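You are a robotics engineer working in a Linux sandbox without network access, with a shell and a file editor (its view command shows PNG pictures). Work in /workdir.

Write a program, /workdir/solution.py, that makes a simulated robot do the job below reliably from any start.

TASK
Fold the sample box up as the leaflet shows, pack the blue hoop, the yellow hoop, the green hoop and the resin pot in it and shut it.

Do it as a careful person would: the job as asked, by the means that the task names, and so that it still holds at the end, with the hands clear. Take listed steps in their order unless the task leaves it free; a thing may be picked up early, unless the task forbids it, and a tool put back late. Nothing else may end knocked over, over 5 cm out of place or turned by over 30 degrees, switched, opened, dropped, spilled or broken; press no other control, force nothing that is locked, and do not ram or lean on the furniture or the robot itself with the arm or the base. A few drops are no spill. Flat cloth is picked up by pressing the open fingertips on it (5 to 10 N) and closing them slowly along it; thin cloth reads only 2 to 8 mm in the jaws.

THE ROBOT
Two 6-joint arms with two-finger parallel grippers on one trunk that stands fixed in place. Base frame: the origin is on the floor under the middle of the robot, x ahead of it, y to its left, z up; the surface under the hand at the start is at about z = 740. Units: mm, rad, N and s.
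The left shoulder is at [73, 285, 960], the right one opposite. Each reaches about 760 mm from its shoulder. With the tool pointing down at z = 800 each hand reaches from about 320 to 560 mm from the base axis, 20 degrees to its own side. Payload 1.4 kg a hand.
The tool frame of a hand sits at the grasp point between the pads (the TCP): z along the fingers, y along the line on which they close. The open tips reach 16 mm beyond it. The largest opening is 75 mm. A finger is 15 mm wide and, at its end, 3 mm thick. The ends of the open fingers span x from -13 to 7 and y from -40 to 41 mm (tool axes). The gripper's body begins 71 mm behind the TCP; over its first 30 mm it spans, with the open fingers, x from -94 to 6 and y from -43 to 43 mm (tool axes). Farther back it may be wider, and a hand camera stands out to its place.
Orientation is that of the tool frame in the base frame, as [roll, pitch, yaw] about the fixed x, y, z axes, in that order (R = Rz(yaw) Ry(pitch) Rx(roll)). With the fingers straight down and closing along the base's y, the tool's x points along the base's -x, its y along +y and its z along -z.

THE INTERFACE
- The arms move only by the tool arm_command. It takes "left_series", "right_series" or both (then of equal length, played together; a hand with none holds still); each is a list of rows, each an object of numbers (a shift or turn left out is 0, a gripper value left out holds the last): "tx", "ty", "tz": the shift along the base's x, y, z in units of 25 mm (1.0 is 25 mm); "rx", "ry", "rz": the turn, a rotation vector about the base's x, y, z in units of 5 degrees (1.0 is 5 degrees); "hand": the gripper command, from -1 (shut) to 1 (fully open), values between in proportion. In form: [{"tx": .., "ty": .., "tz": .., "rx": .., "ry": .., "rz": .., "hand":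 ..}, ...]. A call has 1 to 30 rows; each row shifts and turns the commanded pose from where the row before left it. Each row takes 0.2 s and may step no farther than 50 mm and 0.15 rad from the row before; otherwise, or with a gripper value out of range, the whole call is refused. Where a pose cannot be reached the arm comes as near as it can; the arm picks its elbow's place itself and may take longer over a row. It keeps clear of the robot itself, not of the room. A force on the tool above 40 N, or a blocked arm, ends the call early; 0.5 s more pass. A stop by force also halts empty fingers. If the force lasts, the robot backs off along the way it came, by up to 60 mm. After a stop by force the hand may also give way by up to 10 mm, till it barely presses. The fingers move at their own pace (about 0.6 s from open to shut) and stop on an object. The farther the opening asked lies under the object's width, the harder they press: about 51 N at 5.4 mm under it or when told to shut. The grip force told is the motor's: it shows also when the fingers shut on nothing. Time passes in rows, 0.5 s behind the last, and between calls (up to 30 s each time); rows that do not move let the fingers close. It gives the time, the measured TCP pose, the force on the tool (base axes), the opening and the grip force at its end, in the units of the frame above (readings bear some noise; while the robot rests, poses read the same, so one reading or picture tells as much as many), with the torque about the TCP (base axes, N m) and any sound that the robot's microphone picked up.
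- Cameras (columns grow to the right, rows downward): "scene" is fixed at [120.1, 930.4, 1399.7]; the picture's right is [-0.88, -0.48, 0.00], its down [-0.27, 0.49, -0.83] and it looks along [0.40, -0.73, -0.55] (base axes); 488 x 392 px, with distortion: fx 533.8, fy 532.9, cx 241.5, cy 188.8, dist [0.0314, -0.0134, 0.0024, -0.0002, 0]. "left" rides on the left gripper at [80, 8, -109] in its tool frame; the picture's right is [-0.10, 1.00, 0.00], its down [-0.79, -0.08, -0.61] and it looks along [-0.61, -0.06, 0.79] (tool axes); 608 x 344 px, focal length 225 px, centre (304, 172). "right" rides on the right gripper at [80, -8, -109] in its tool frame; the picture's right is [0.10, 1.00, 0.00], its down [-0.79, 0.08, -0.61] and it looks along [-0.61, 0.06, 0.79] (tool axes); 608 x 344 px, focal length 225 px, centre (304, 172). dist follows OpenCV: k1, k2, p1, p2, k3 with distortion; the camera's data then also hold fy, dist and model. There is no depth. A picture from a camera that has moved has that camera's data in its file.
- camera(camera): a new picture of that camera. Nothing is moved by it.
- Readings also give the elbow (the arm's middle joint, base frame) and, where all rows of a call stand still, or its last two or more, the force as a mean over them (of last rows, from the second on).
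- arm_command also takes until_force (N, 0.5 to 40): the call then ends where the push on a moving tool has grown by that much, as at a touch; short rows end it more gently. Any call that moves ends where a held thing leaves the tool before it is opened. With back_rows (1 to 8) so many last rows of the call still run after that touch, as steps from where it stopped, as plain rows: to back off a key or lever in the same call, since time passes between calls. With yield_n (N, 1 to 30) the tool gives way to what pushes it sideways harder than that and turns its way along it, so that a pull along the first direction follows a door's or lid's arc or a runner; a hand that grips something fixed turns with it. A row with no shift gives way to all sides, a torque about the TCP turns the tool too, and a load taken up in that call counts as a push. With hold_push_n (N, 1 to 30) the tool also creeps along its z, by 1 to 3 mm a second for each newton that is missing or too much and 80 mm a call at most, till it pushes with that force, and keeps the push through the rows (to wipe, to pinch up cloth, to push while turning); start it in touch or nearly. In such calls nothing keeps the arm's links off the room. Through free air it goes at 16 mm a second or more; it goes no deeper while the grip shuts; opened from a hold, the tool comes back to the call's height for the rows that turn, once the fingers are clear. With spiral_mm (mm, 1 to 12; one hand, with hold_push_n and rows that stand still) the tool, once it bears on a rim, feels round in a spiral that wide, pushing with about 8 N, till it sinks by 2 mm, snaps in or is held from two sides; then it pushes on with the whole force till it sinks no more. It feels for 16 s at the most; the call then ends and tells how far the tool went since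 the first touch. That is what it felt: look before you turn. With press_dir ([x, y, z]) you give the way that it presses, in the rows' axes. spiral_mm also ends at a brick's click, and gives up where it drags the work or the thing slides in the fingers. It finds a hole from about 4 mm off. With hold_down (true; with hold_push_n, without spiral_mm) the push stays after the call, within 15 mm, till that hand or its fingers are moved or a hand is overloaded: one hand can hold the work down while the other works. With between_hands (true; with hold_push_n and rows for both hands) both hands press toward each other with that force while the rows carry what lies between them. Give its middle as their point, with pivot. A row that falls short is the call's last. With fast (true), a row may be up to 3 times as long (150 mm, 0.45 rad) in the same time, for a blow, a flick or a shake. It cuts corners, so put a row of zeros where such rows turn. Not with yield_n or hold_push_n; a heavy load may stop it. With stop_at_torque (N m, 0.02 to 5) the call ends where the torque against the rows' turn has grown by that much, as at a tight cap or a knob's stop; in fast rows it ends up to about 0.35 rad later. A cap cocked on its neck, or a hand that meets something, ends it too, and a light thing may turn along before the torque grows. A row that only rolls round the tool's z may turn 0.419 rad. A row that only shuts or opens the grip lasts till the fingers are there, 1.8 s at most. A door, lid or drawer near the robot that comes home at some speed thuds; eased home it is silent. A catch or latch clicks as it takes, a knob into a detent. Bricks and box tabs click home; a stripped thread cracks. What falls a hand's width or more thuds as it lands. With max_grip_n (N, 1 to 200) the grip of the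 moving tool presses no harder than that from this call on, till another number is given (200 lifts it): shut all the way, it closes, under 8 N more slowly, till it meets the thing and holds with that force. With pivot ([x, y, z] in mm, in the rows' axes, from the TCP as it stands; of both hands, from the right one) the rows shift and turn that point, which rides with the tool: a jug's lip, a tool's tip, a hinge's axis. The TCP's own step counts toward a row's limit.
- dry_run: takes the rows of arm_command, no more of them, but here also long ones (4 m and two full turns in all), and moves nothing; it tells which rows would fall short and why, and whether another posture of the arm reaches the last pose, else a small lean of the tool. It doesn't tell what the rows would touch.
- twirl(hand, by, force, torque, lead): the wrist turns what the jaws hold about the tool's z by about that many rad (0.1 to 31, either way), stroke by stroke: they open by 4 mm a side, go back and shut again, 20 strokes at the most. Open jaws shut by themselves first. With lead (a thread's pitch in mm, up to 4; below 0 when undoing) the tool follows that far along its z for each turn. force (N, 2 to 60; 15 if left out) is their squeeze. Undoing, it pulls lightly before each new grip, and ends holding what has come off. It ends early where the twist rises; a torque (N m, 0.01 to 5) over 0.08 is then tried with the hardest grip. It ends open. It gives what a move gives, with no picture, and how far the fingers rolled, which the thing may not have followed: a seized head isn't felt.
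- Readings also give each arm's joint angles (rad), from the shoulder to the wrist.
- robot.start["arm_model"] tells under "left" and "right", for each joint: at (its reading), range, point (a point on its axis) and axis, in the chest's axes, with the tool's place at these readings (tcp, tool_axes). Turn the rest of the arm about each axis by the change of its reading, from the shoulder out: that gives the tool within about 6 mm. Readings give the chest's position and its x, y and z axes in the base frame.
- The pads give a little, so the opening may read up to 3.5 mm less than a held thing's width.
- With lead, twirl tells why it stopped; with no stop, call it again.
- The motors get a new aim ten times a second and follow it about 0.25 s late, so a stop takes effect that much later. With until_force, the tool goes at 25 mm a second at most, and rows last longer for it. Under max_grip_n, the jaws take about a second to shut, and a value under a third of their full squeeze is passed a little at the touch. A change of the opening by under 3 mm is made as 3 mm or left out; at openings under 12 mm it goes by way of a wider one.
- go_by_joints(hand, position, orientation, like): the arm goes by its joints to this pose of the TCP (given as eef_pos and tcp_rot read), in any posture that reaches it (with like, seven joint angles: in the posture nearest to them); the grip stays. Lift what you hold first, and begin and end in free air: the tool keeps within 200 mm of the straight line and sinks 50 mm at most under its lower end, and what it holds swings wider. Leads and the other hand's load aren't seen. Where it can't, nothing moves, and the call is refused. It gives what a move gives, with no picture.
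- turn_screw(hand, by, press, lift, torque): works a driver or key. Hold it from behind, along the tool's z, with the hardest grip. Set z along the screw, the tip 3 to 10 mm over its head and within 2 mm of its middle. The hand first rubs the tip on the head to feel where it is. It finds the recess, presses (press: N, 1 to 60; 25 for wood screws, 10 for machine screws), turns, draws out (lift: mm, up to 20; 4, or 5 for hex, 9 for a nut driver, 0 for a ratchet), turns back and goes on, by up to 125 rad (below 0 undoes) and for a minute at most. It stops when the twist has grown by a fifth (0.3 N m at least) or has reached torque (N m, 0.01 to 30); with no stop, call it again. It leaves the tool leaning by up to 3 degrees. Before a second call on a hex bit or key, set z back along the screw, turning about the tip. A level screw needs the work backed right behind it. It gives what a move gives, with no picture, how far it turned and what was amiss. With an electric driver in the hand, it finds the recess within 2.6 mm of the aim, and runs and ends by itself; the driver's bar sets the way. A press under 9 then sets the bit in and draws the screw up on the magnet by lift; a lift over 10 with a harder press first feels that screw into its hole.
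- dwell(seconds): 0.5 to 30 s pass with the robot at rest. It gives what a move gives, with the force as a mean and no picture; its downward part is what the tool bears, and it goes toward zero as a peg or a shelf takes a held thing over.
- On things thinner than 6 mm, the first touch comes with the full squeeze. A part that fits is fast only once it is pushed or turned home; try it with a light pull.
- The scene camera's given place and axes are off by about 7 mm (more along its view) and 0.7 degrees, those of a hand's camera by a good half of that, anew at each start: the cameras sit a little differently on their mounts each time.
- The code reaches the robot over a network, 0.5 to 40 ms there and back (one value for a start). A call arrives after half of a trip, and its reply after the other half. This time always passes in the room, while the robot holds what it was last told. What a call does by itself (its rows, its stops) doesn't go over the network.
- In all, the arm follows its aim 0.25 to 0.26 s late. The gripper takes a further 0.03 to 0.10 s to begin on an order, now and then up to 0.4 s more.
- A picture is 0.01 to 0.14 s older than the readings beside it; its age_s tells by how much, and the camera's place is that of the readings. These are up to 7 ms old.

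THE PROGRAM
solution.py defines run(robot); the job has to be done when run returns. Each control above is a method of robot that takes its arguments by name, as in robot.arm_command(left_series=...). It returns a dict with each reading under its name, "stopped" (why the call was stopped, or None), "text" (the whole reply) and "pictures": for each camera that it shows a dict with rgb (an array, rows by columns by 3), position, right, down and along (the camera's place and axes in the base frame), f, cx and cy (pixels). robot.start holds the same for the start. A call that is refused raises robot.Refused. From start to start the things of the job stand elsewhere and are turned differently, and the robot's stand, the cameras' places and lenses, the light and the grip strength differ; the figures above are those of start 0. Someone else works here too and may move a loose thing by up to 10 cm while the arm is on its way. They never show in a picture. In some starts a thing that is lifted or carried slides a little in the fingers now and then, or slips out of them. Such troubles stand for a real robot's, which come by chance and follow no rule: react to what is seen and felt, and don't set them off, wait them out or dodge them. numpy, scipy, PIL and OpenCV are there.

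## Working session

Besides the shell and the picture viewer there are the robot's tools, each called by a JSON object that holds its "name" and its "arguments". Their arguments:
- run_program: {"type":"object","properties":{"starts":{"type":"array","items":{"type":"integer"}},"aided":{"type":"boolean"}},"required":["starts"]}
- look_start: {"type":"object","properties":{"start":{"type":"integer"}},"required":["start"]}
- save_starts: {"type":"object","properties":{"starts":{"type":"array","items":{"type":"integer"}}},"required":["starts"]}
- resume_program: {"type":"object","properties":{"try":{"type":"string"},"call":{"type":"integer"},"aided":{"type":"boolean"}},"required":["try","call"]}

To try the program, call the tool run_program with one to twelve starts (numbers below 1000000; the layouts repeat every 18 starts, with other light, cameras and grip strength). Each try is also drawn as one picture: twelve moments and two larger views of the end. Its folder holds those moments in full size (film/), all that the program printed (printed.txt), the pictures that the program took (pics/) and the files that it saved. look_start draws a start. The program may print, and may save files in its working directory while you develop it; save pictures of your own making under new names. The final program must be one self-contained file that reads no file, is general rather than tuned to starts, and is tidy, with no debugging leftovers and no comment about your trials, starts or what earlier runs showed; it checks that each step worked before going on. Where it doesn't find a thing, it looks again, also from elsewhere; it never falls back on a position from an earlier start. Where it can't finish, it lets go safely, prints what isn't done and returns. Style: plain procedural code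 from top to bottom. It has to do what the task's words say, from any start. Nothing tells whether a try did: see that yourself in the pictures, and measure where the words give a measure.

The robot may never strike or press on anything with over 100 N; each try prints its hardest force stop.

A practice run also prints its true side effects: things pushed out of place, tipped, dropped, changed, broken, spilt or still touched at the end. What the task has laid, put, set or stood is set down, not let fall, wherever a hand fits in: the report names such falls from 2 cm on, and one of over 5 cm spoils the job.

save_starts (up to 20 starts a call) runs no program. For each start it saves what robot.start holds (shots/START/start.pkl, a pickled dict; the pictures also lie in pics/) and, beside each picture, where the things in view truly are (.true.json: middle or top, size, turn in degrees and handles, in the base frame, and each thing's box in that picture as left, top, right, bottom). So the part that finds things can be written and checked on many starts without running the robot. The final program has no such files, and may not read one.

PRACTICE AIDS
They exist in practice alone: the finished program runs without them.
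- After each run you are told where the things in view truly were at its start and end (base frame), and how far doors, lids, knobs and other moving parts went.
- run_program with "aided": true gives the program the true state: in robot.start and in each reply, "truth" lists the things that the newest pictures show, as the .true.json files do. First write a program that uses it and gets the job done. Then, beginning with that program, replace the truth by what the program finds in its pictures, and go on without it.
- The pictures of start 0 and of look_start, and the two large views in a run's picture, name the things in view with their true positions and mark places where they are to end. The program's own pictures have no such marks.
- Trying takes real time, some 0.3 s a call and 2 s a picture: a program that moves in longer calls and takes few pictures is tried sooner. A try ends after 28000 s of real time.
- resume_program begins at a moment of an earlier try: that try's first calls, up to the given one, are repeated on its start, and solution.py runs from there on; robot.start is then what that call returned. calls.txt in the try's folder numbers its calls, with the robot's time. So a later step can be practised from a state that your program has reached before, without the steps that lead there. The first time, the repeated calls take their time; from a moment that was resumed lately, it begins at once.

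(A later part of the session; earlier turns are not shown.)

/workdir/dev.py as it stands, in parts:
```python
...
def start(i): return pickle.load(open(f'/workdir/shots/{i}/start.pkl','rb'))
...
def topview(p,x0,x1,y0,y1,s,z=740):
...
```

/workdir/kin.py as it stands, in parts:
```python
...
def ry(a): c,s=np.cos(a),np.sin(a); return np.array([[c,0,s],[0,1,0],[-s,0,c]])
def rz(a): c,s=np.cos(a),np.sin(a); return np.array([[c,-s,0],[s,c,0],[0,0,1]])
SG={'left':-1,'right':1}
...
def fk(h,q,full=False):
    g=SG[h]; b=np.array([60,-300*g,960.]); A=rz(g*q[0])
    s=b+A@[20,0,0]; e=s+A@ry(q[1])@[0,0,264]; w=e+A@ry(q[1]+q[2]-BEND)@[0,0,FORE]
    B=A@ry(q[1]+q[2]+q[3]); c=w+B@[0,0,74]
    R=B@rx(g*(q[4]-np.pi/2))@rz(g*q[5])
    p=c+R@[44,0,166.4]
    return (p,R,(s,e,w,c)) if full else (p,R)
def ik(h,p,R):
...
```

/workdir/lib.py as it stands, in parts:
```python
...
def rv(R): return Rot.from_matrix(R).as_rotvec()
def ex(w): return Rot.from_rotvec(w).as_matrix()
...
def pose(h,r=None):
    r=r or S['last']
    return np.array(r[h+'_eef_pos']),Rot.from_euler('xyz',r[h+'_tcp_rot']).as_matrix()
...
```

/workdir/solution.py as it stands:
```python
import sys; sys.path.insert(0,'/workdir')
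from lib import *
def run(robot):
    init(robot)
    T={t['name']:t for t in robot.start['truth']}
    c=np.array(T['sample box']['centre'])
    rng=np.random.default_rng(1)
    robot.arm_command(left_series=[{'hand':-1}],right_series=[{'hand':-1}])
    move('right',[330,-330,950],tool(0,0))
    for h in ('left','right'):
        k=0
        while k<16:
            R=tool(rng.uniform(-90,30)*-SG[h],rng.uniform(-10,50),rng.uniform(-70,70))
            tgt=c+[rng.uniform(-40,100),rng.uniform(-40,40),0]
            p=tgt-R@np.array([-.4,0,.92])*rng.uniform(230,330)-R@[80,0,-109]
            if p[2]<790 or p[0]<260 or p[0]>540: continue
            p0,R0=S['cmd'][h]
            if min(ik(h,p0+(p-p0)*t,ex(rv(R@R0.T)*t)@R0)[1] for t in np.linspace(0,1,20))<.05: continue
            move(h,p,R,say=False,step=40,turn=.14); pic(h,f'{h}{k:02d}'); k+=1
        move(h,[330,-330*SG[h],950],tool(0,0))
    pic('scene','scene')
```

View /workdir/v/b.png

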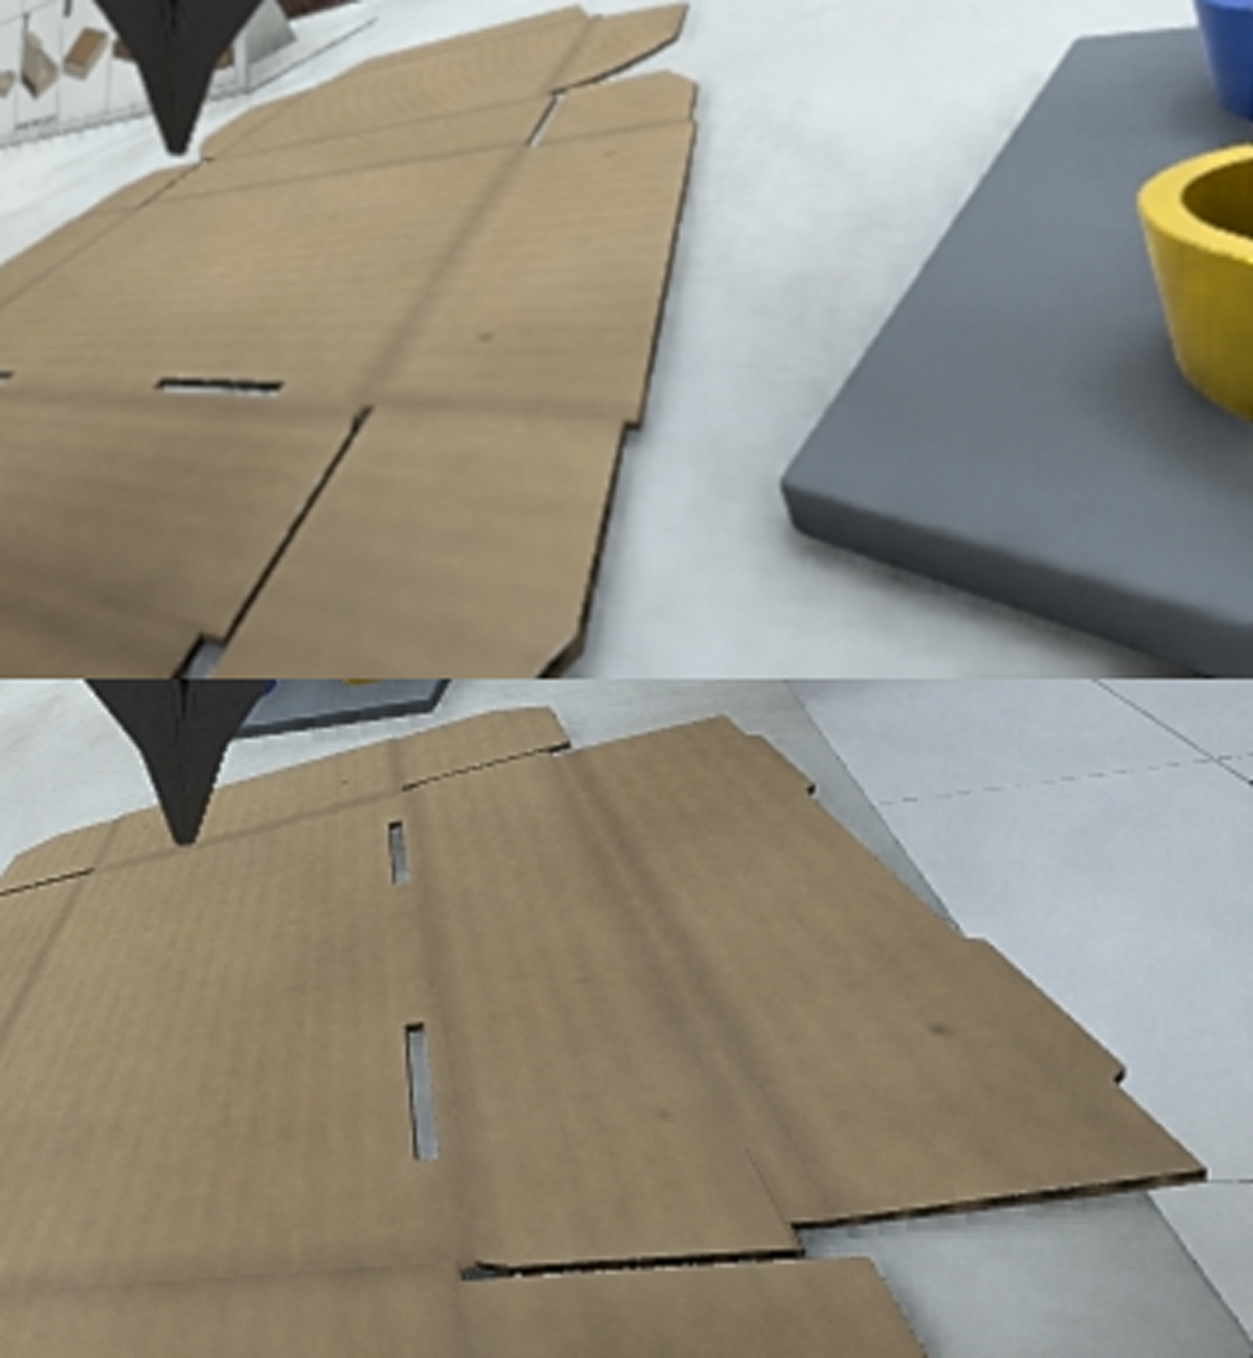

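```bash
cd /workdir; cat > t3.py <<'E'
from dev import *
from kin import *
from lib import rv,ex,D
import glob,sys
from scipy.ndimage import map_coordinates
HALF=np.array([(-171.5,0),(-171.5,30),(-174,31),(-174,64),(-171.5,65),(-171.5,81.5),(-117,81.5),(-117,88),(-124,88),(-124,121),(-103,133),(-67,133),(-67,135),(67,135),(67,133),(101,133),(120,121),(120,88),(124,85),(130,98),(145,110),(162,118),(218,118),(232,82),(245,82),(245,77),(284,65),(284,0)])
try: HALF=np.loadtxt('half.txt')
except Exception: pass
OUT=np.vstack([HALF,(HALF*[1,-1])[::-1][1:]])
def samples(step=5):
    P=[];N=[]
    for a,b in zip(OUT[:-1],OUT[1:]):
        L=np.linalg.norm(b-a)
        if L<9: continue
        n=int(L/step); t=(b-a)/L
        for s in np.linspace(2,L-2,n): P.append(np.r_[a+t*s,2.8]); N.append([-t[1],t[0],0])
    return np.array(P),np.array(N)
P,N=samples()
def proj(p,Rc,tc,X):
    C=(X-tc)@Rc; return C[:,:2]/C[:,2:]*p['f']+[p['cx'],p['cy']],C
def fit(p,Rc,tc):
    im=p['rgb'].astype('f4'); ch=cv2.GaussianBlur(im[...,0]-im[...,2],(0,0),.7); br=cv2.GaussianBlur(im.max(2),(0,0),1)
    for w in (30,30,20,20,12,8,5,3,3,3):
        uv,C=proj(p,Rc,tc,P); n=proj(p,Rc,tc,P+np.c_[N[:,1],-N[:,0],N[:,2]])[0]-uv; n=np.c_[-n[:,1],n[:,0]]; n/=np.linalg.norm(n,axis=1)[:,None]
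        n*=np.sign(((proj(p,Rc,tc,P+N)[0]-uv)*n).sum(1))[:,None]
        s=np.arange(-w-5,w+5.1,.5); Q=uv[:,None]+n[:,None]*s[:,None]
        c=map_coordinates(ch,[Q[...,1],Q[...,0]],order=1,cval=np.nan); b=map_coordinates(br,[Q[...,1],Q[...,0]],order=1,cval=0)
        g=np.nan_to_num(c[:,8:-12]-c[:,12:-8])*(b[:,20:]>100)*(c[:,:-20]>20)
        k=g.argmax(1); i=np.arange(len(k)); ok=(g[i,k]>12)&(k>0)&(k<g.shape[1]-1)&(C[:,2]>20)
        kk=np.clip(k,1,g.shape[1]-2); a_,b_,c_=g[i,kk-1],g[i,kk],g[i,kk+1]
        d=s[10:-10][k]+.25*(a_-c_)/np.minimum(a_-2*b_+c_,-1e-3)
        tgt=((uv*n).sum(1)+d)[ok]
        for _ in range(4):
            def res(x): return (proj(p,ex(x[:3])@Rc,tc+x[3:],P[ok])[0]*n[ok]).sum(1)-tgt
            r=res(np.zeros(6)); J=np.array([(res(e*1e-4)-r)/1e-4 for e in np.eye(6)]).T
            W=1/(1+(r/(w/5))**2)
            x=-np.linalg.solve((J.T*W)@J+np.diag([1e3]*3+[.01]*3)*w/3,(J.T*W)@r)
            Rc=ex(x[:3])@Rc; tc=tc+x[3:]
    return Rc,tc,np.median(abs(r)),ok.sum()
if __name__=='__main__':
  out={}; acc=0; wt=0
  for d,c,yaw in (('runs/004_start0',[375.2,17,740],9.8),('runs/004_start14',[459,78,740],-1.6)):
    B=rz(yaw*D)
    for f in sorted(glob.glob(d+'/[lr]*.pkl')):
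        p=pickle.load(open(f,'rb')); R0=np.array([p['right'],p['down'],p['along']]).T
        Rc,tc,e,n=fit(p,B.T@R0,B.T@(p['position']-c))
        R1=B@Rc; t1=B@tc+c; h=f.split('/')[-1][:-6]
        tcp=np.array(p['last'][h+'_eef_pos']); tt=t1+R1@R0.T@(tcp-p['position'])
        print(f[5:],round(e,2),n,'rot',rv(R1@R0.T)/D,'tool',rv(R0.T@R1)/D,'tcp',tt-tcp)
        out[f]=(R1,t1,e,n)
        if e<.45 and n>100:
            q=dict(p,position=tc,right=Rc[:,0],down=Rc[:,1],along=Rc[:,2])
            im=np.rot90(topview(q,-190,300,-150,150,.3,2.8),-1).astype('f4')
            U,V=np.meshgrid(np.arange(300,-190,-.3)[::-1],np.arange(150,-150,-.3)); dd=(U-tc[0])**2+(V-tc[1])**2+tc[2]**2
            w=cv2.erode((cv2.blur(im.max(2),(15,15))>85).astype('u1'),np.ones((31,31)))*(tc[2]/dd**1.5*1e4)**2
            acc=acc+im*w[...,None]; wt=wt+w
  pickle.dump(out,open('fits.pkl','wb'))
  im=np.clip(acc/(wt[...,None]+1e-12),0,255).astype('u1')[:,:,::-1].copy(); cv2.imwrite('v/mosaic.png',im)
  for u in range(-180,300,10): cv2.line(im,(round((u+190)/.3),0),(round((u+190)/.3),20 if u%50==0 else 8),(0,0,255))
  for v in range(-150,150,10): cv2.line(im,(0,round((150-v)/.3)),(20 if v%50==0 else 8,round((150-v)/.3)),(0,0,255))
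  for q in OUT: cv2.circle(im,(round((q[0]+190)/.3),round((150-q[1])/.3)),2,(0,0,255),-1)
  cv2.imwrite('v/a.png',im)
E
python3 t3.py | cut -c1-120 | awk 'NR%2==1'
```

```text
004_start0/left00.pkl 0.28 156 rot [-0.3 -0.7 -0.4] tool [-0.4 -0.7 -0.1] tcp [-4.1 -1.6  3.5]
004_start0/left02.pkl 0.19 177 rot [-1.6 -2.   0.1] tool [-2.5 -0.5 -0.2] tcp [ 1.6 -3.   1.7]
004_start0/left04.pkl 0.25 231 rot [-1.6 -1.9 -0.2] tool [-1.7  0.8  1.6] tcp [-1.7 -5.8 -0.7]
004_start0/left06.pkl 0.29 197 rot [-1.2 -2.   0.3] tool [-0.9  1.2  1.8] tcp [-2.  -4.4  3. ]
004_start0/left08.pkl 0.24 170 rot [-1.8 -1.1 -0.8] tool [-2.  -0.3 -0.9] tcp [-3.1 -6.2  0.4]
004_start0/left10.pkl 0.25 136 rot [-3.1 -1.6 -0.6] tool [-2.3 -2.5 -1. ] tcp [ 1.3  0.8 -3.8]
004_start0/left12.pkl 0.26 153 rot [-2.3 -0.8 -1.5] tool [-2.6 -1.1 -0.2] tcp [-2.6 -8.1 -1.2]
004_start0/left14.pkl 0.17 122 rot [-1.5 -1.9  0.8] tool [-2.2 -0.5 -1.1] tcp [ 1.6 -5.  -2.5]
004_start0/right00.pkl 0.27 163 rot [ 2.7 -1.4 -0.2] tool [-2.  -1.9 -1.3] tcp [-1.4  5.7 -2.4]
004_start0/right02.pkl 0.17 150 rot [ 2.5 -1.4  1.2] tool [-3.1  0.2  0. ] tcp [-0.2  1.3 -0.1]
004_start0/right04.pkl 0.25 227 rot [ 2.2 -1.8  0.1] tool [-1.6 -1.7 -1.7] tcp [0.2 4.3 0.1]
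004_start0/right06.pkl 0.28 135 rot [ 3.  -1.3 -0.1] tool [-2.  -2.3 -1.1] tcp [-4.4  6.  -0. ]
004_start0/right08.pkl 0.38 167 rot [ 1.2 -0.7  1.3] tool [-1.4 -0.2 -1.3] tcp [2.4 4.7 9.4]
004_start0/right10.pkl 0.19 193 rot [ 1.9 -0.7  0.4] tool [-0.   1.   1.8] tcp [-9.5  6.5 -4.1]
004_start0/right12.pkl 0.18 167 rot [ 3.2 -1.9  0.4] tool [-3.7 -0.1 -0.7] tcp [-1.1  5.3 -2.9]
004_start0/right14.pkl 0.21 157 rot [ 3.2 -1.3 -0.1] tool [-1.5 -2.5 -1.9] tcp [ 0.3  6.6 -2. ]
004_start14/left00.pkl 0.26 144 rot [0.1 2.  1.9] tool [ 0.8  2.6 -0.4] tcp [-8.4  3.7  0.9]
004_start14/left02.pkl 0.15 162 rot [0.  1.6 2.6] tool [ 0.8  2.5 -1.7] tcp [-3.7  8.6  0.2]
004_start14/left04.pkl 0.31 205 rot [ 0.2 -0.2  1.7] tool [-0.1  1.7 -0.4] tcp [-3.1  3.4  2.4]
004_start14/left06.pkl 0.25 169 rot [0.2 0.1 1.8] tool [ 0.4  1.1 -1.3] tcp [-2.2  4.6  4.7]
004_start14/left08.pkl 0.2 159 rot [-0.3  1.3  2. ] tool [ 0.   1.2 -2.1] tcp [-3.2  6.   2. ]
004_start14/left10.pkl 0.26 179 rot [-0.4 -0.1  1.9] tool [ 0.4  1.7 -0.9] tcp [-5.   7.6  1.3]
004_start14/left12.pkl 0.42 155 rot [1.7 1.  2.4] tool [ 1.   2.9 -0.9] tcp [1.6 2.5 4.3]
004_start14/left14.pkl 0.2 151 rot [-0.9  0.2  1.1] tool [ 0.   0.5 -1.4] tcp [-2.1  7.4  2.6]
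004_start14/right00.pkl 0.3 164 rot [-4.1  2.4  0.6] tool [ 2.5 -1.2 -3.9] tcp [  7.4 -19.5 -10.4]
004_start14/right02.pkl 0.22 142 rot [-3.3  3.2  0.7] tool [4.  2.4 0.2] tcp [  7.8 -15.5 -10.3]
004_start14/right04.pkl 0.17 175 rot [-2.6  3.5 -0.4] tool [ 3.9 -1.9  0.7] tcp [  5.8 -13.9 -10.7]
004_start14/right06.pkl 0.15 161 rot [-3.7  3.9  0.1] tool [1.4 4.1 3.2] tcp [  3.6 -12.9  -9.4]
004_start14/right08.pkl 0.28 237 rot [-1.5  4.  -0.2] tool [2.3 0.1 3.6] tcp [ 6.2 -7.6 -6.3]
004_start14/right10.pkl 0.22 134 rot [-3.5  7.1  0.3] tool [-2.8  5.2  5.3] tcp [ -9.5 -20.9 -26.7]
004_start14/right12.pkl 0.23 155 rot [-3.7  1.7  0.9] tool [ 2.9  0.5 -2.9] tcp [ 10.8 -18.9  -0.1]
004_start14/right14.pkl 0.27 221 rot [-4.8  2.   1. ] tool [ 4.3  2.2 -2.3] tcp [  9.3 -16.5  -2.1]
```

View /workdir/v/a.png

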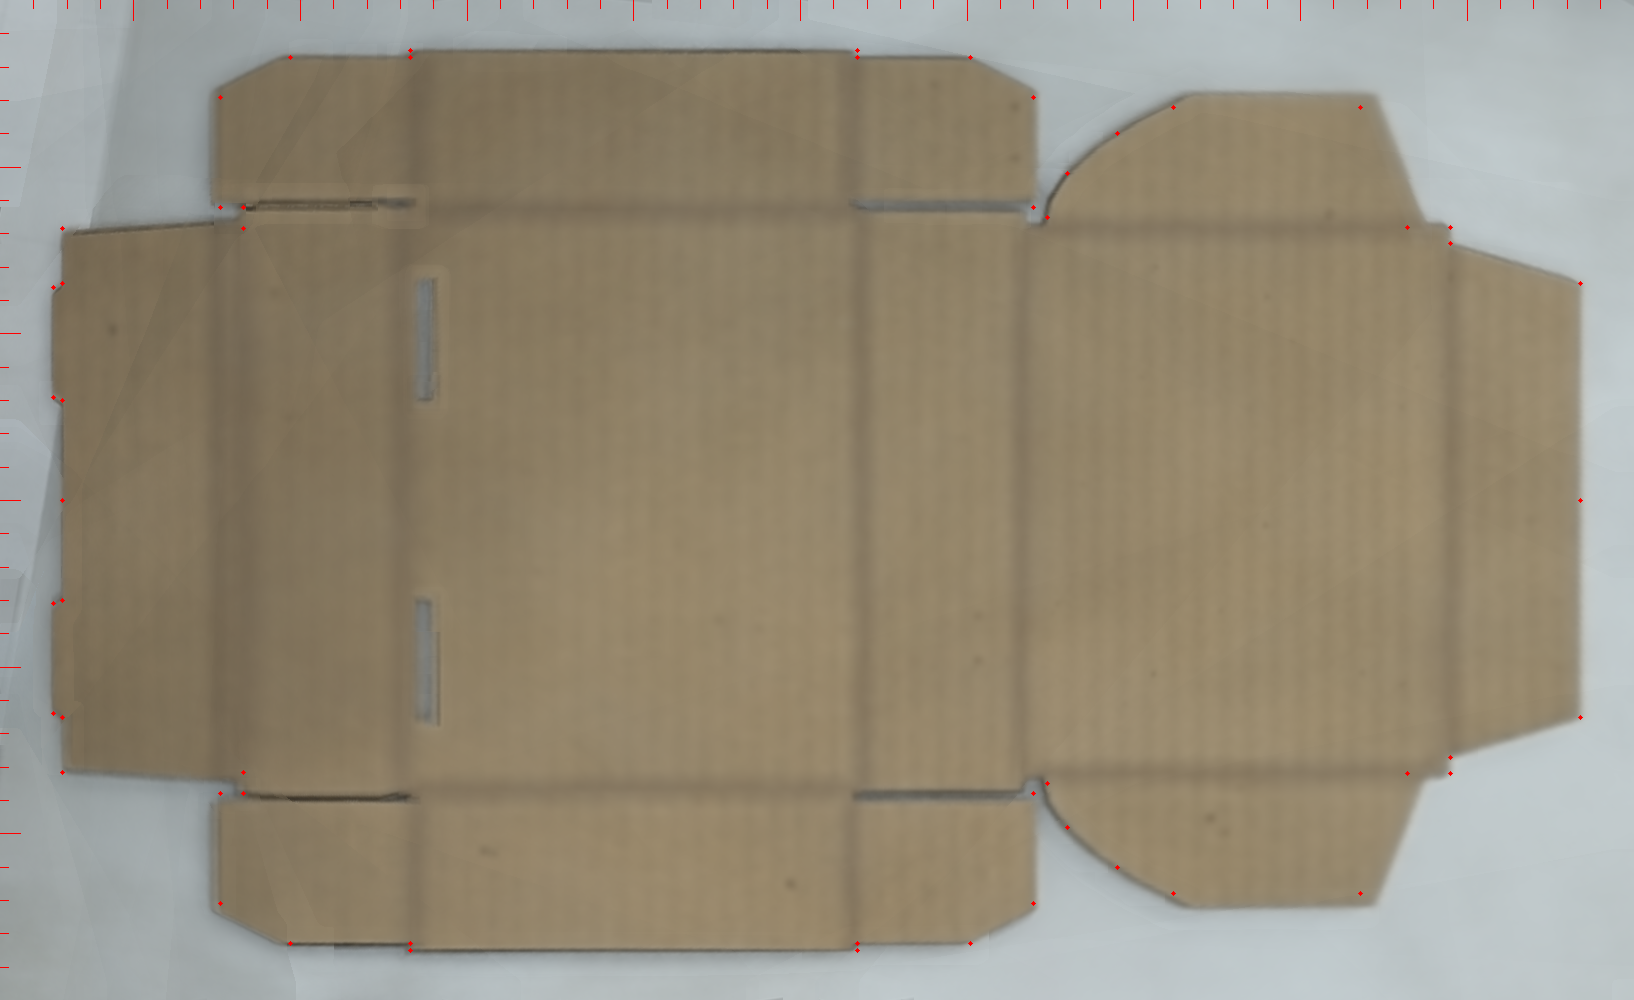

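```bash
cd /workdir; python3 -c "
import numpy as np
np.savetxt('half.txt',[(-171.3,0),(-171.3,29),(-174.3,31),(-174.3,64),(-171.3,66),(-171.3,80.7),(-124,83.5),(-121,83.5),(-121,90),(-126,90),(-126,122.5),(-104.5,133),(-67,133),(-67,135),(67,135),(67,133),(101,133),(120.7,122.5),(120.7,90),(124,83),(125.5,92),(130,98.5),(145,110.5),(166,122),(222.5,122),(237.5,83),(245.4,83),(245.4,77),(284.2,65),(284.2,0)])"; python3 t3.py | awk '{s+=$2}END{print s/NR}'
cat > t4.py <<'E'
from dev import *
from kin import *
from lib import rv,ex,D
from scipy.optimize import least_squares
np.set_printoptions(precision=2,suppress=True,linewidth=200)
F=pickle.load(open('fits.pkl','rb'))
def grav(h,q):
    p,R,(s,e,w,c)=fk(h,q,True); g=SG[h]; A=rz(g*q[0]); y=A[:,1]; B=A@ry(q[1]+q[2]+q[3])
    ms=[(1.4,(s+e)/2),(1.0,(e+w)/2),(.45,w+B@[10,0,30]),(.4,c+R@[0,0,10]),(.7,c+R@[10,0,75])]
    out=[0]
    for k,(o,a) in enumerate(((s,y),(e,y),(w,y),(c,g*B[:,0]),(c,g*R[:,2]))):
        out.append(sum(np.cross(x-o,[0,0,-m*9.81e-3])@a for m,x in ms[k:]))
    return np.array(out)
for d in ('004_start0','004_start14'):
  for h in SG:
    fs=[f for f in sorted(F) if f'{d}/{h}' in f and F[f][2]<.35 and F[f][3]>110]
    data=[]
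    for f in fs:
        p=pickle.load(open(f,'rb')); L=p['last']; P0=np.array(L[h+'_eef_pos']); R0=Rot.from_euler('xyz',L[h+'_tcp_rot']).as_matrix()
        Rc=np.array([p['right'],p['down'],p['along']]).T
        q=ik(h,P0,R0)[0]
        data.append((q,R0.T@Rc,R0.T@(p['position']-P0),F[f][0],F[f][1],grav(h,q)))
    def res(x,mode):
        out=[]
        for q,Mr,Mt,R1,t1,G in data:
            p,R=fk(h,q+x[:6]*D+(x[12:18]*D*G if mode>0 else 0)+(x[18:24]*D*np.tanh(G/.1) if mode>1 else 0))
            Rc=R@ex(x[6:9]*D)@Mr; tc=p+R@(Mt+x[9:12])
            X=t1+R1@[0,-60,200]
            out.append(np.r_[rv(R1@Rc.T)/D*4,Rc@R1.T@(X-t1)+tc-X])
        return np.r_[np.ravel(out),x/np.r_[[3]*6,[.4]*3,[3]*3,[1]*12]]
    print(d,h,len(fs),data[0][2])
    for mode in (0,1,2):
        s=least_squares(res,np.zeros(24),args=(mode,)); r=s.fun[:-24].reshape(-1,6)
        print('  rms',np.sqrt((r**2).mean(0))/[4,4,4,1,1,1],'off',s.x[:6],'cam',s.x[6:12],s.x[13:18] if mode else '',s.x[19:] if mode>1 else '')
        if mode==0: x0=s.x
    if d=='004_start14':
      for q,Mr,Mt,R1,t1,G in data:
        R=R1@(ex(x0[6:9]*D)@Mr).T; p=t1-R@(Mt+x0[9:12]); print('     ',(ik(h,p,R)[0]-q)/D,G[1:],q)
E
python3 t4.py
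```

```text
0.122344
004_start0 left 16 [  79.8     6.44 -107.3 ]
  rms [0.51 0.31 0.53 1.4  1.55 1.33] off [ 0.36 -0.77  2.22 -3.39 -0.72  0.34] cam [-0.52 -0.58  0.06 -0.62 -1.93 -0.86]  
  rms [0.45 0.28 0.48 1.22 1.25 1.1 ] off [ 0.32 -2.43  3.12 -2.89 -0.77  0.32] cam [-0.5  -0.65  0.07 -0.25 -2.02  3.28] [ 0.12 -0.21  0.86  2.55  0.31] 
  rms [0.47 0.28 0.48 1.17 1.11 1.09] off [ 0.31 -2.34  3.04 -2.84 -0.77  0.32] cam [-0.48 -0.65  0.07 -0.17 -2.06  3.77] [ 0.13 -0.27  0.83  0.43  0.05] [-0.26  0.34  0.07  0.44  0.38]
004_start0 right 16 [  80.06   -7.71 -109.3 ]
  rms [0.4  0.32 0.4  2.12 1.43 1.69] off [ 0.31 -1.07  2.28 -3.41 -1.01  0.07] cam [ 0.38 -0.52  0.    3.23 -0.08 -0.49]  
  rms [0.44 0.3  0.39 1.71 1.37 1.38] off [ 0.38 -2.27  1.9  -3.39 -0.84  0.13] cam [ 0.29 -0.58  0.01  3.38 -0.44  1.07] [0.09 0.12 0.38 1.4  0.47] 
  rms [0.44 0.3  0.37 1.74 1.3  1.35] off [ 0.39 -2.21  1.83 -3.35 -0.79  0.11] cam [ 0.3  -0.58  0.02  3.49 -0.46  1.51] [ 0.1   0.08  0.42 -0.07  0.07] [-0.25  0.2   0.04  0.38  0.66]
004_start14 left 16 [  79.72    6.82 -107.65]
  rms [0.29 0.28 0.33 1.29 1.26 0.66] off [-0.22  0.2   0.46  0.09  0.34  1.85] cam [-0.37 -0.27 -0.08  1.39  1.38 -6.81]  
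  rms [0.24 0.18 0.31 1.07 1.24 0.66] off [-0.24 -0.32  0.84  0.47  0.32  1.82] cam [-0.37 -0.34 -0.07  1.96  1.24 -4.05] [ 0.03 -0.14  0.85  0.88 -0.05] 
  rms [0.24 0.18 0.31 1.09 1.23 0.67] off [-0.24 -0.34  0.81  0.48  0.31  1.82] cam [-0.38 -0.35 -0.08  2.    1.25 -3.92] [ 0.03 -0.15  0.83  0.24 -0.01] [-0.04  0.09  0.03  0.15 -0.09]
      [ 0.18  0.07 -0.13  1.56  0.44  1.81] [ 7.19  4.15  0.95  0.06 -0.04] [ 0.38  0.37  2.33 -0.31  1.5   0.77]
      [-0.21  0.27  0.22 -0.17  0.22  1.94] [ 7.93  5.02  0.23 -0.05 -0.  ] [0.63 0.35 1.8  0.77 1.73 0.67]
      [-0.18  0.31  0.06  0.87  0.74  2.19] [ 7.11  4.65  0.67  0.13 -0.02] [0.34 0.3  2.18 0.11 1.29 0.07]
      [-0.64 -0.09  0.71 -0.04  0.05  1.86] [ 9.9   5.15  0.08 -0.02  0.  ] [ 0.44  0.6   1.24  1.21  1.49 -1.28]
      [-0.39  0.09  0.68 -0.34  0.16  1.15] [ 9.08  4.9   0.09 -0.24  0.  ] [1.   0.52 1.61 0.9  2.13 1.28]
      [-0.18  0.08  0.37  0.13  0.65  2.22] [ 8.01  5.02  0.15  0.13 -0.  ] [ 0.22  0.36  1.73  0.9   1.22 -1.1 ]
      [-0.29 -0.35  1.2  -0.31  0.    1.34] [10.67  5.15  0.08 -0.04  0.01] [ 0.49  0.72  1.12  1.18  1.57 -0.69]
      [-0.07  0.26  0.17  0.41  0.61  2.21] [9.2  4.96 0.38 0.24 0.02] [ 0.1   0.53  1.73  0.58  0.99 -1.47]
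      [-0.09  0.15  0.44  0.14  0.19  1.94] [10.28  5.29  0.49  0.14  0.02] [ 0.29  0.64  1.51  0.63  1.18 -1.5 ]
      [-0.31  0.25  0.47  0.1   0.37  1.7 ] [ 7.71  5.06  0.14 -0.07  0.  ] [0.72 0.32 1.73 0.93 1.79 0.75]
      [-0.87  0.23  0.75 -0.59 -0.11  1.28] [ 6.91  4.12  0.48 -0.26  0.02] [0.83 0.34 2.24 0.14 2.16 0.48]
      [-0.38 -0.09  0.87 -0.61  0.36  1.72] [12.04  4.93 -0.14  0.02 -0.  ] [ 0.51  1.01  0.77  1.38  1.52 -0.1 ]
      [-0.13  0.42  0.11  0.45  0.51  1.99] [10.39  4.91 -0.1   0.04  0.  ] [0.57 0.71 1.26 1.18 1.57 0.68]
      [-0.05  0.15  0.22  0.49  0.67  2.1 ] [10.31  5.08  0.23  0.18 -0.01] [ 0.18  0.67  1.44  0.81  1.15 -0.79]
      [-0.49 -0.09  1.01 -0.61 -0.4   0.99] [ 8.97  4.83  0.33 -0.18  0.02] [0.73 0.51 1.78 0.54 1.93 0.12]
      [ 0.06  0.7  -0.38  0.56  0.66  1.81] [10.05  5.07  0.02  0.02 -0.  ] [0.63 0.63 1.27 1.2  1.66 1.71]
004_start14 right 16 [  80.06   -7.22 -109.25]
  rms [0.49 0.71 0.34 3.8  3.63 4.22] off [-1.2   2.   -2.68  5.32  0.6  -1.61] cam [-0.76 -0.67  0.18 -3.41 -5.04  2.7 ]  
  rms [0.49 0.66 0.35 3.56 3.52 4.26] off [-1.26  1.42  1.14  5.64  0.55 -1.66] cam [-0.8  -0.67  0.17 -3.36 -4.44  3.27] [ 0.06 -0.79 -0.23 -0.46 -0.19] 
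  rms [0.48 0.63 0.36 3.42 3.39 4.28] off [-1.27  1.17  2.07  3.    0.49 -1.65] cam [-0.75 -0.63  0.17 -3.27 -4.43  3.27] [ 0.07 -1.03 -1.03 -0.43 -0.03] [ 0.13  0.23  3.13 -0.02 -0.29]
      [-1.17  1.89 -2.88  6.04 -0.1  -1.82] [ 8.7   4.82  0.76 -0.1  -0.02] [0.9  0.48 1.98 0.09 1.9  0.98]
      [-1.02  2.46 -4.03  5.76  0.98 -1.18] [12.11  5.35  0.33 -0.13  0.02] [ 0.82  0.93  1.02  0.9   1.78 -0.34]
      [-1.22  1.98 -2.54  5.48  0.32 -1.94] [10.66  5.14  0.7  -0.09  0.02] [ 0.77  0.71  1.6   0.26  1.74 -0.31]
      [-1.41  1.78 -1.91  4.74  0.29 -2.25] [ 8.55  5.23  0.56 -0.13 -0.  ] [0.97 0.41 1.8  0.48 1.91 0.65]
      [-1.19  1.44 -3.2   7.53  0.63 -1.66] [ 8.54  4.32  0.86  0.18 -0.03] [ 0.51  0.52  2.11 -0.21  1.15  0.2 ]
      [-1.36  2.37 -3.94  5.79  0.52 -1.71] [12.07  5.5   0.47 -0.06  0.02] [ 0.81  0.89  1.05  0.82  1.57 -1.12]
      [-1.84  1.66 -1.83  4.98  0.15 -1.93] [ 8.42  4.89  0.73 -0.03  0.03] [ 0.71  0.43  1.99  0.16  1.52 -1.23]
      [-1.32  4.06 -6.75  7.28  0.41 -1.87] [12.16  5.27  0.27 -0.23 -0.01] [1.03 0.96 1.02 0.94 2.13 1.42]
      [-0.92  2.42 -4.24  6.46  0.91 -0.86] [10.76  5.05  0.61  0.27 -0.  ] [ 0.33  0.75  1.57  0.3   0.89 -0.76]
      [-1.25  2.58 -4.36  5.85  0.31 -1.41] [12.16  5.43  0.41  0.06  0.02] [ 0.61  0.93  1.03  0.87  1.34 -1.45]
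      [-1.41  3.11 -2.12  6.16  0.44 -1.57] [12.83  5.27  0.23  0.01  0.01] [ 0.65  1.11  0.59  1.26  1.44 -1.64]
      [-1.67  1.68 -3.38  5.07  0.22 -2.17] [ 9.38  4.94  0.66 -0.06  0.03] [ 0.75  0.55  1.82  0.24  1.6  -0.8 ]
      [-1.08  3.36 -5.61  6.46  1.01 -1.81] [12.73  5.16  0.08 -0.22  0.02] [1.01 1.12 0.71 1.18 2.03 0.39]
      [-0.99  2.13 -2.78  5.17  1.12 -1.24] [11.18  5.48  0.45 -0.17  0.03] [ 0.85  0.74  1.2   0.81  1.85 -0.57]
      [-1.47  1.25 -1.06  4.33  0.65 -2.74] [ 7.49  5.03  0.38 -0.21  0.03] [ 1.05  0.3   1.93  0.57  1.97 -0.05]
      [-1.26  1.67 -1.99  4.84  0.19 -1.87] [ 9.63  4.66  0.81 -0.18  0.02] [ 0.85  0.63  1.89 -0.05  2.01  0.08]
```

```bash
cd /workdir; cat > t5.py <<'E'
exec(open('t4.py').read().split("for d in")[0])
for d in ('004_start0','004_start14'):
  for h in SG:
    fs=[f for f in sorted(F) if f'{d}/{h}' in f and F[f][2]<.35 and F[f][3]>110]
    data=[]
    for f in fs:
        p=pickle.load(open(f,'rb')); L=p['last']; P0=np.array(L[h+'_eef_pos']); R0=Rot.from_euler('xyz',L[h+'_tcp_rot']).as_matrix()
        Rc=np.array([p['right'],p['down'],p['along']]).T
        q=ik(h,P0,R0)[0]
        data.append((q,R0.T@Rc,R0.T@(p['position']-P0),F[f][0],F[f][1],grav(h,q)))
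    def res(x,mode):
        out=[]; b=np.array([60,-300*SG[h],960.])
        for q,Mr,Mt,R1,t1,G in data:
            p,R=fk(h,q+x[:6]*D+(x[12:18]*D*G if mode&1 else 0)+(x[24:30]*D*(q-[.5,.6,1.6,.7,1.57,0]) if mode&4 else 0))
            if mode&2: E=ex(x[18:21]*D); p=E@(p-b)+b+x[21:24]; R=E@R
            Rc=R@ex(x[6:9]*D)@Mr; tc=p+R@(Mt+x[9:12])
            X=t1+R1@[0,-60,200]
            out.append(np.r_[rv(R1@Rc.T)/D*4,Rc@R1.T@(X-t1)+tc-X])
        return np.r_[np.ravel(out),x/np.r_[[3]*6,[.4]*3,[3]*3,[1]*6,[2]*3,[10]*3,[2]*6]]
    print(d,h,len(fs),np.std([x[2] for x in data],0))
    for mode in (2,3,4,7):
        s=least_squares(res,np.zeros(30),args=(mode,)); r=s.fun[:-30].reshape(-1,6)
        print('  ',mode,'rms',np.sqrt((r**2).mean(0))/[4,4,4,1,1,1],'off',s.x[:6],'cam',s.x[6:12],s.x[13:18] if mode&1 else '',s.x[18:24] if mode&2 else '',s.x[24:] if mode&4 else '')
E
python3 t5.py
```

```text
004_start0 left 16 [0.31 0.71 0.62]
   2 rms [0.39 0.3  0.52 1.21 1.1  0.75] off [-0.37 -0.76  0.94 -2.77 -0.93 -0.43] cam [-0.27 -0.6   0.02 -1.58 -0.51 -0.22]  [ 0.54  0.39  0.16 -8.63 -2.32 -1.08] 
   3 rms [0.32 0.23 0.48 1.14 1.02 0.71] off [-0.31  0.18  1.31 -2.68 -0.91 -0.33] cam [-0.25 -0.52  0.03 -1.43 -0.73  4.01] [ 0.03 -0.19  0.79  1.9   0.28] [ -0.12  -0.41   0.14 -10.39   0.21   1.38] 
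   4 rms [0.37 0.31 0.42 1.17 1.18 0.83] off [ 0.18 -1.79  2.68 -2.77 -0.7   0.34] cam [-0.46 -0.64  0.05 -1.2  -1.72  4.18]   [ 1.04  0.11 -0.84 -1.38 -0.74 -0.09]
   7 rms [0.3  0.25 0.42 1.06 1.11 0.6 ] off [-0.34  0.36  3.25 -3.12 -0.89 -0.31] cam [-0.23 -0.61  0.03 -1.45 -0.8   4.06] [-0.07 -0.33  0.69  0.17  0.05] [-0.14 -0.44  0.15 -7.56 -1.73  2.01] [ 0.42  0.11 -0.79 -0.47 -0.95 -0.16]
004_start0 right 16 [0.3  0.29 0.34]
   2 rms [0.33 0.2  0.39 1.14 1.06 0.71] off [-0.23 -0.18  0.63 -3.06 -1.59 -0.28] cam [ 0.01 -0.5   0.04  2.81 -1.23  0.46]  [-0.68 -0.42 -0.1  -8.85 -0.86  0.4 ] 
   3 rms [0.26 0.13 0.37 1.09 1.05 0.71] off [-0.32  1.35 -0.05 -3.11 -1.65 -0.4 ] cam [-0.01 -0.51  0.04  3.04 -1.24  3.21] [-0.04 -0.02  0.57  0.89  0.61] [ -0.39  -0.86  -0.14 -12.13  -2.46   4.09] 
   4 rms [0.4  0.31 0.37 1.48 1.15 1.33] off [ 0.08 -1.85  2.74 -3.21 -0.93  0.05] cam [ 0.25 -0.5   0.    2.79 -0.31  3.03]   [ 1.06  0.67 -0.35 -0.59 -0.22 -0.11]
   7 rms [0.23 0.14 0.31 1.08 1.01 0.68] off [-0.37 -0.54 -0.4  -2.31 -1.64 -0.49] cam [-0.08 -0.49  0.04  2.99 -1.33  3.74] [ 0.09  0.03 -0.39  0.25  0.19] [ -0.55  -0.67  -0.17 -11.8   -1.93   1.27] [ 0.25 -0.39  0.12 -0.79 -0.11 -0.2 ]
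004_start14 left 16 [0.49 0.79 0.63]
   2 rms [0.23 0.25 0.32 1.18 1.11 0.67] off [ 0.18 -1.11  1.43 -0.28  0.28  2.34] cam [-0.5  -0.47 -0.05  2.69  0.36 -5.95]  [ 0.5   0.73 -0.08  5.42  1.99  2.45] 
   3 rms [0.19 0.16 0.3  1.09 1.1  0.37] off [ 0.17 -0.41  1.51 -0.1   0.22  2.33] cam [-0.49 -0.44 -0.05  2.88  0.29 -2.7 ] [ 0.02 -0.14  0.78  1.3   0.03] [ 0.22  0.12 -0.08  3.48  3.12  4.35] 
   4 rms [0.23 0.19 0.29 1.09 1.22 0.63] off [-0.23 -0.    0.12  0.71  0.33  1.83] cam [-0.35 -0.41 -0.07  2.18  1.26 -4.3 ]   [-0.25  0.15 -0.02 -0.61 -0.59 -0.17]
   7 rms [0.18 0.17 0.27 1.04 1.1  0.38] off [ 0.18 -0.38  2.01 -0.15  0.22  2.33] cam [-0.49 -0.47 -0.05  2.83  0.29 -2.33] [ 0.02 -0.2   0.77  0.22 -0.06] [ 0.09 -0.1  -0.08  4.03  2.84  4.36] [ 0.09 -0.07 -0.13 -0.09 -0.73 -0.11]
004_start14 right 16 [0.44 0.52 0.45]
   2 rms [0.47 0.6  0.34 3.98 3.17 4.29] off [-0.07  1.75 -1.85  4.81  0.67 -0.55] cam [-0.36 -0.74  0.11 -2.74 -2.88  1.67]  [-0.21  0.22 -0.03 10.19 -5.21  3.86] 
   3 rms [0.47 0.57 0.34 3.79 3.07 4.27] off [-0.08  0.03  2.4   5.54  0.58 -0.51] cam [-0.4  -0.74  0.1  -3.01 -2.43  1.06] [ 0.09 -0.8  -0.75 -0.34  0.03] [-0.49  0.36 -0.03 11.54 -4.47  0.38] 
   4 rms [0.51 0.7  0.26 3.68 3.09 4.36] off [-1.43  1.43 -2.73  6.06  0.53 -1.62] cam [-0.77 -0.57  0.16 -3.47 -4.47  6.02]   [ 0.8   2.27  1.77  1.01  0.36 -0.13]
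   7 rms [0.44 0.43 0.27 3.4  2.65 3.63] off [-0.09 11.11  2.98  0.34  0.77 -0.43] cam [-0.15 -0.51  0.11 -2.97 -2.33  4.66] [-0.96 -0.48  4.74 -1.28 -0.08] [-0.11  0.55 -0.04 13.6  -5.15 17.01] [ 1.1   5.88 -0.03  3.89 -0.18 -0.11]
```

```bash
cd /workdir; cat > t5.py <<'E'
exec(open('t4.py').read().split("for d in")[0])
for d in ('004_start0','004_start14'):
  for h in SG:
    fs=[f for f in sorted(F) if f'{d}/{h}' in f and F[f][2]<.35 and F[f][3]>110]
    data=[]
    for f in fs:
        p=pickle.load(open(f,'rb')); L=p['last']; P0=np.array(L[h+'_eef_pos']); R0=Rot.from_euler('xyz',L[h+'_tcp_rot']).as_matrix()
        Rc=np.array([p['right'],p['down'],p['along']]).T
        q=ik(h,P0,R0)[0]
        data.append((q,R0.T@Rc,R0.T@(p['position']-P0),F[f][0],F[f][1],grav(h,q)))
    def res(x,mode):
        out=[]; b=np.array([60,-300*SG[h],960.])
        for q,Mr,Mt,R1,t1,G in data:
            p,R=fk(h,q+x[:6]*D+(x[12:18]*D*G if mode&1 else 0))
            if mode&2: E=ex(x[18:21]*D); p=E@(p-b)+b+x[21:24]; R=E@R
            Rc=R@ex(x[6:9]*D)@Mr; tc=p+R@(Mt+x[9:12])
            X=t1+R1@[0,-60,200]
            out.append(np.r_[rv(R1@Rc.T)/D*4,Rc@R1.T@(X-t1)+tc-X])
        return np.r_[np.ravel(out),x/np.r_[[3]*6,[.4]*3,[3]*3,[1]*6,[2]*3,[10]*3]]
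    s=least_squares(res,np.zeros(24),args=(3,),loss='soft_l1',f_scale=1.5); r=s.fun[:-24].reshape(-1,6)/[4,4,4,1,1,1]
    print(d,h,'off',s.x[:6],'cam',s.x[6:12],s.x[13:18],s.x[18:24])
    if h=='right' and '14' in d or h=='left' and 't0' in d:
        for f,a in zip(fs,r): print('   ',f[-11:-4],a,round(F[f][2],2),F[f][3],pickle.load(open(f,'rb'))['age_s'])
E
python3 t5.py
```

```text
004_start0 left off [-0.31  0.37  1.24 -2.75 -0.89 -0.28] cam [-0.22 -0.45  0.03 -1.61 -0.67  3.96] [ 0.02 -0.19  0.8   1.79  0.24] [ -0.17  -0.44   0.14 -10.8    0.5    1.43]
    /left00 [ 0.58  0.26 -0.43  1.86 -0.02  0.37] 0.08 153 0.049
    /left01 [-0.51 -0.22  0.13 -1.15  1.41  0.05] 0.14 168 0.035
    /left02 [ 0.03 -0.25  0.09 -2.57 -0.71 -0.54] 0.1 186 0.021
    /left03 [-0.18  0.22  0.4  -0.43 -1.18  0.33] 0.15 152 0.042
    /left04 [ 0.35  0.12 -0.16  0.79 -1.51  0.54] 0.15 243 0.028
    /left05 [-0.26  0.02 -0.46  0.81  0.85  0.2 ] 0.08 159 0.046
    /left06 [ 0.2   0.02  0.46 -0.65 -0.45 -0.36] 0.15 193 0.033
    /left07 [-0.35 -0.44  0.38  1.09  0.41 -0.86] 0.16 138 0.051
    /left08 [ 0.01 -0.38 -0.36 -1.6   0.27 -1.03] 0.1 185 0.039
    /left09 [-0.11 -0.19  0.18 -0.57 -0.25  0.47] 0.12 158 0.025
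    /left10 [-0.14  0.37 -0.55  1.41 -2.08  0.07] 0.09 147 0.045
    /left11 [ 0.08  0.11  0.37  0.33  1.52 -0.41] 0.12 178 0.032
    /left12 [-0.25  0.23 -1.16  1.11  1.28 -0.02] 0.11 174 0.052
    /left13 [ 0.81  0.02 -0.35 -0.19  0.65  2.13] 0.12 165 0.04
    /left14 [-0.06  0.13  0.66  0.1  -0.01 -0.6 ] 0.07 135 0.05
    /left15 [ 0.21  0.04  0.42 -0.77 -0.56  0.23] 0.13 173 0.037
004_start0 right off [-0.3   0.96  0.24 -3.1  -1.63 -0.42] cam [-0.04 -0.51  0.04  3.   -1.31  2.85] [-0.02 -0.05  0.55  0.6   0.42] [ -0.48  -0.77  -0.13 -11.71  -2.1    3.46]
004_start14 left off [ 0.19 -0.19  1.4  -0.07  0.23  2.37] cam [-0.49 -0.46 -0.04  2.96  0.27 -2.04] [ 0.01 -0.15  0.74  1.28  0.07] [ 0.25  0.16 -0.08  2.82  3.61  5.36]
004_start14 right off [ 0.01  1.56  0.45  4.1   0.18 -0.27] cam [-0.23 -0.6   0.09 -1.87 -2.31 -0.26] [-0.04 -0.13  0.17  0.73  0.06] [-0.19 -0.52  0.   15.38 -2.45  1.93]
    right00 [ 0.12  0.13  0.37  2.36 -1.68 -0.22] 0.11 173 0.015
    right01 [ 0.2  -0.21 -0.36 -0.73 -0.77 -0.47] 0.14 173 0.043
    right02 [-0.23  0.34  0.28  1.05  0.91  1.96] 0.08 156 0.019
    right03 [ 0.12 -0.06  0.41  0.39  0.96  0.53] 0.13 197 0.026
    right04 [-0.12  0.06 -0.18 -0.47  0.89 -0.54] 0.12 180 0.024
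    right05 [ 0.09 -0.05 -0.12 -1.14 -1.3  -0.82] 0.15 135 0.028
    right06 [-0.17  0.16 -0.33  0.5   1.61  1.01] 0.11 159 0.027
    right07 [-0.08 -0.01  0.16 -1.41 -0.72  0.4 ] 0.1 176 0.027
    right08 [ 0.05 -0.1  -0.45 -2.46 -0.7  -0.39] 0.14 238 0.03
    right09 [ 0.38 -0.14 -0.14  0.15 -2.19 -0.2 ] 0.12 150 0.026
    right10 [-1.61  2.38 -0.18 15.34 10.87 17.59] 0.12 136 0.036
    right11 [ 0.8  -0.87  0.09 -8.17 -5.68 -7.03] 0.18 216 0.032
    right12 [ 0.14 -0.15  0.29 -0.9  -0.03 -0.32] 0.13 160 0.038
    right13 [-0.3  -0.1  -0.43  0.65  0.9   0.6 ] 0.12 189 0.045
    right14 [-0.33  0.08  0.61  1.04  1.08 -0.66] 0.13 213 0.044
    right15 [ 0.03  0.05  0.12  0.39  0.24 -0.11] 0.1 157 0.019
```

```bash
cd /workdir
python3 -c "
from dev import *
from lib import *
ims=[]
for i in range(18):
  s=start(i)
  for h in SG:
    p=s['pictures'][h]; P,R=pose(h,s); Rc=np.array([p['right'],p['down'],p['along']]).T
    if i<4: print(h,R.T@(p['position']-P),(R.T@Rc).round(3).tolist(),p['f'],p['cx'],p['cy'],p.get('dist'))
    if h=='left': ims.append(cv2.resize(p['rgb'][120:200,220:400,::-1],None,fx=2.5,fy=2.5,interpolation=cv2.INTER_CUBIC))
print([start(i)['pictures']['left']['f'] for i in range(18)])
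cv2.imwrite('v/a.png',np.vstack([np.hstack(ims[r*3:r*3+3]) for r in range(4)]))
"
```

```text
left [  79.6    7.5 -108.8] [[-0.1, -0.786, -0.609], [0.995, -0.079, -0.062], [0.001, -0.613, 0.79]] 225.0 304.0 172.0 None
right [  80.7   -8.2 -109.2] [[0.096, -0.786, -0.61], [0.995, 0.076, 0.059], [-0.0, -0.613, 0.79]] 225.0 304.0 172.0 None
left [  79.7    7.3 -108.3] [[-0.098, -0.787, -0.61], [0.995, -0.077, -0.061], [0.002, -0.613, 0.79]] 225.0 304.0 172.0 None
right [  80.7   -7.4 -109.5] [[0.097, -0.787, -0.609], [0.995, 0.077, 0.058], [0.001, -0.612, 0.791]] 225.0 304.0 172.0 None
left [  79.9    7.2 -108.8] [[-0.096, -0.789, -0.607], [0.995, -0.076, -0.059], [0.001, -0.61, 0.792]] 225.0 304.0 172.0 None
right [  80.1   -7.4 -109.7] [[0.097, -0.788, -0.607], [0.995, 0.078, 0.058], [0.002, -0.61, 0.792]] 225.0 304.0 172.0 None
left [  80.4    8.5 -109. ] [[-0.096, -0.787, -0.609], [0.995, -0.076, -0.059], [-0.0, -0.612, 0.791]] 225.0 304.0 172.0 None
right [  79.8   -8.  -109.5] [[0.098, -0.786, -0.61], [0.995, 0.078, 0.06], [0.0, -0.613, 0.79]] 225.0 304.0 172.0 None
[225.0, 225.0, 225.0, 225.0, 225.0, 225.0, 225.0, 225.0, 225.0, 225.0, 225.0, 225.0, 225.0, 225.0, 225.0, 225.0, 225.0, 225.0]
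```

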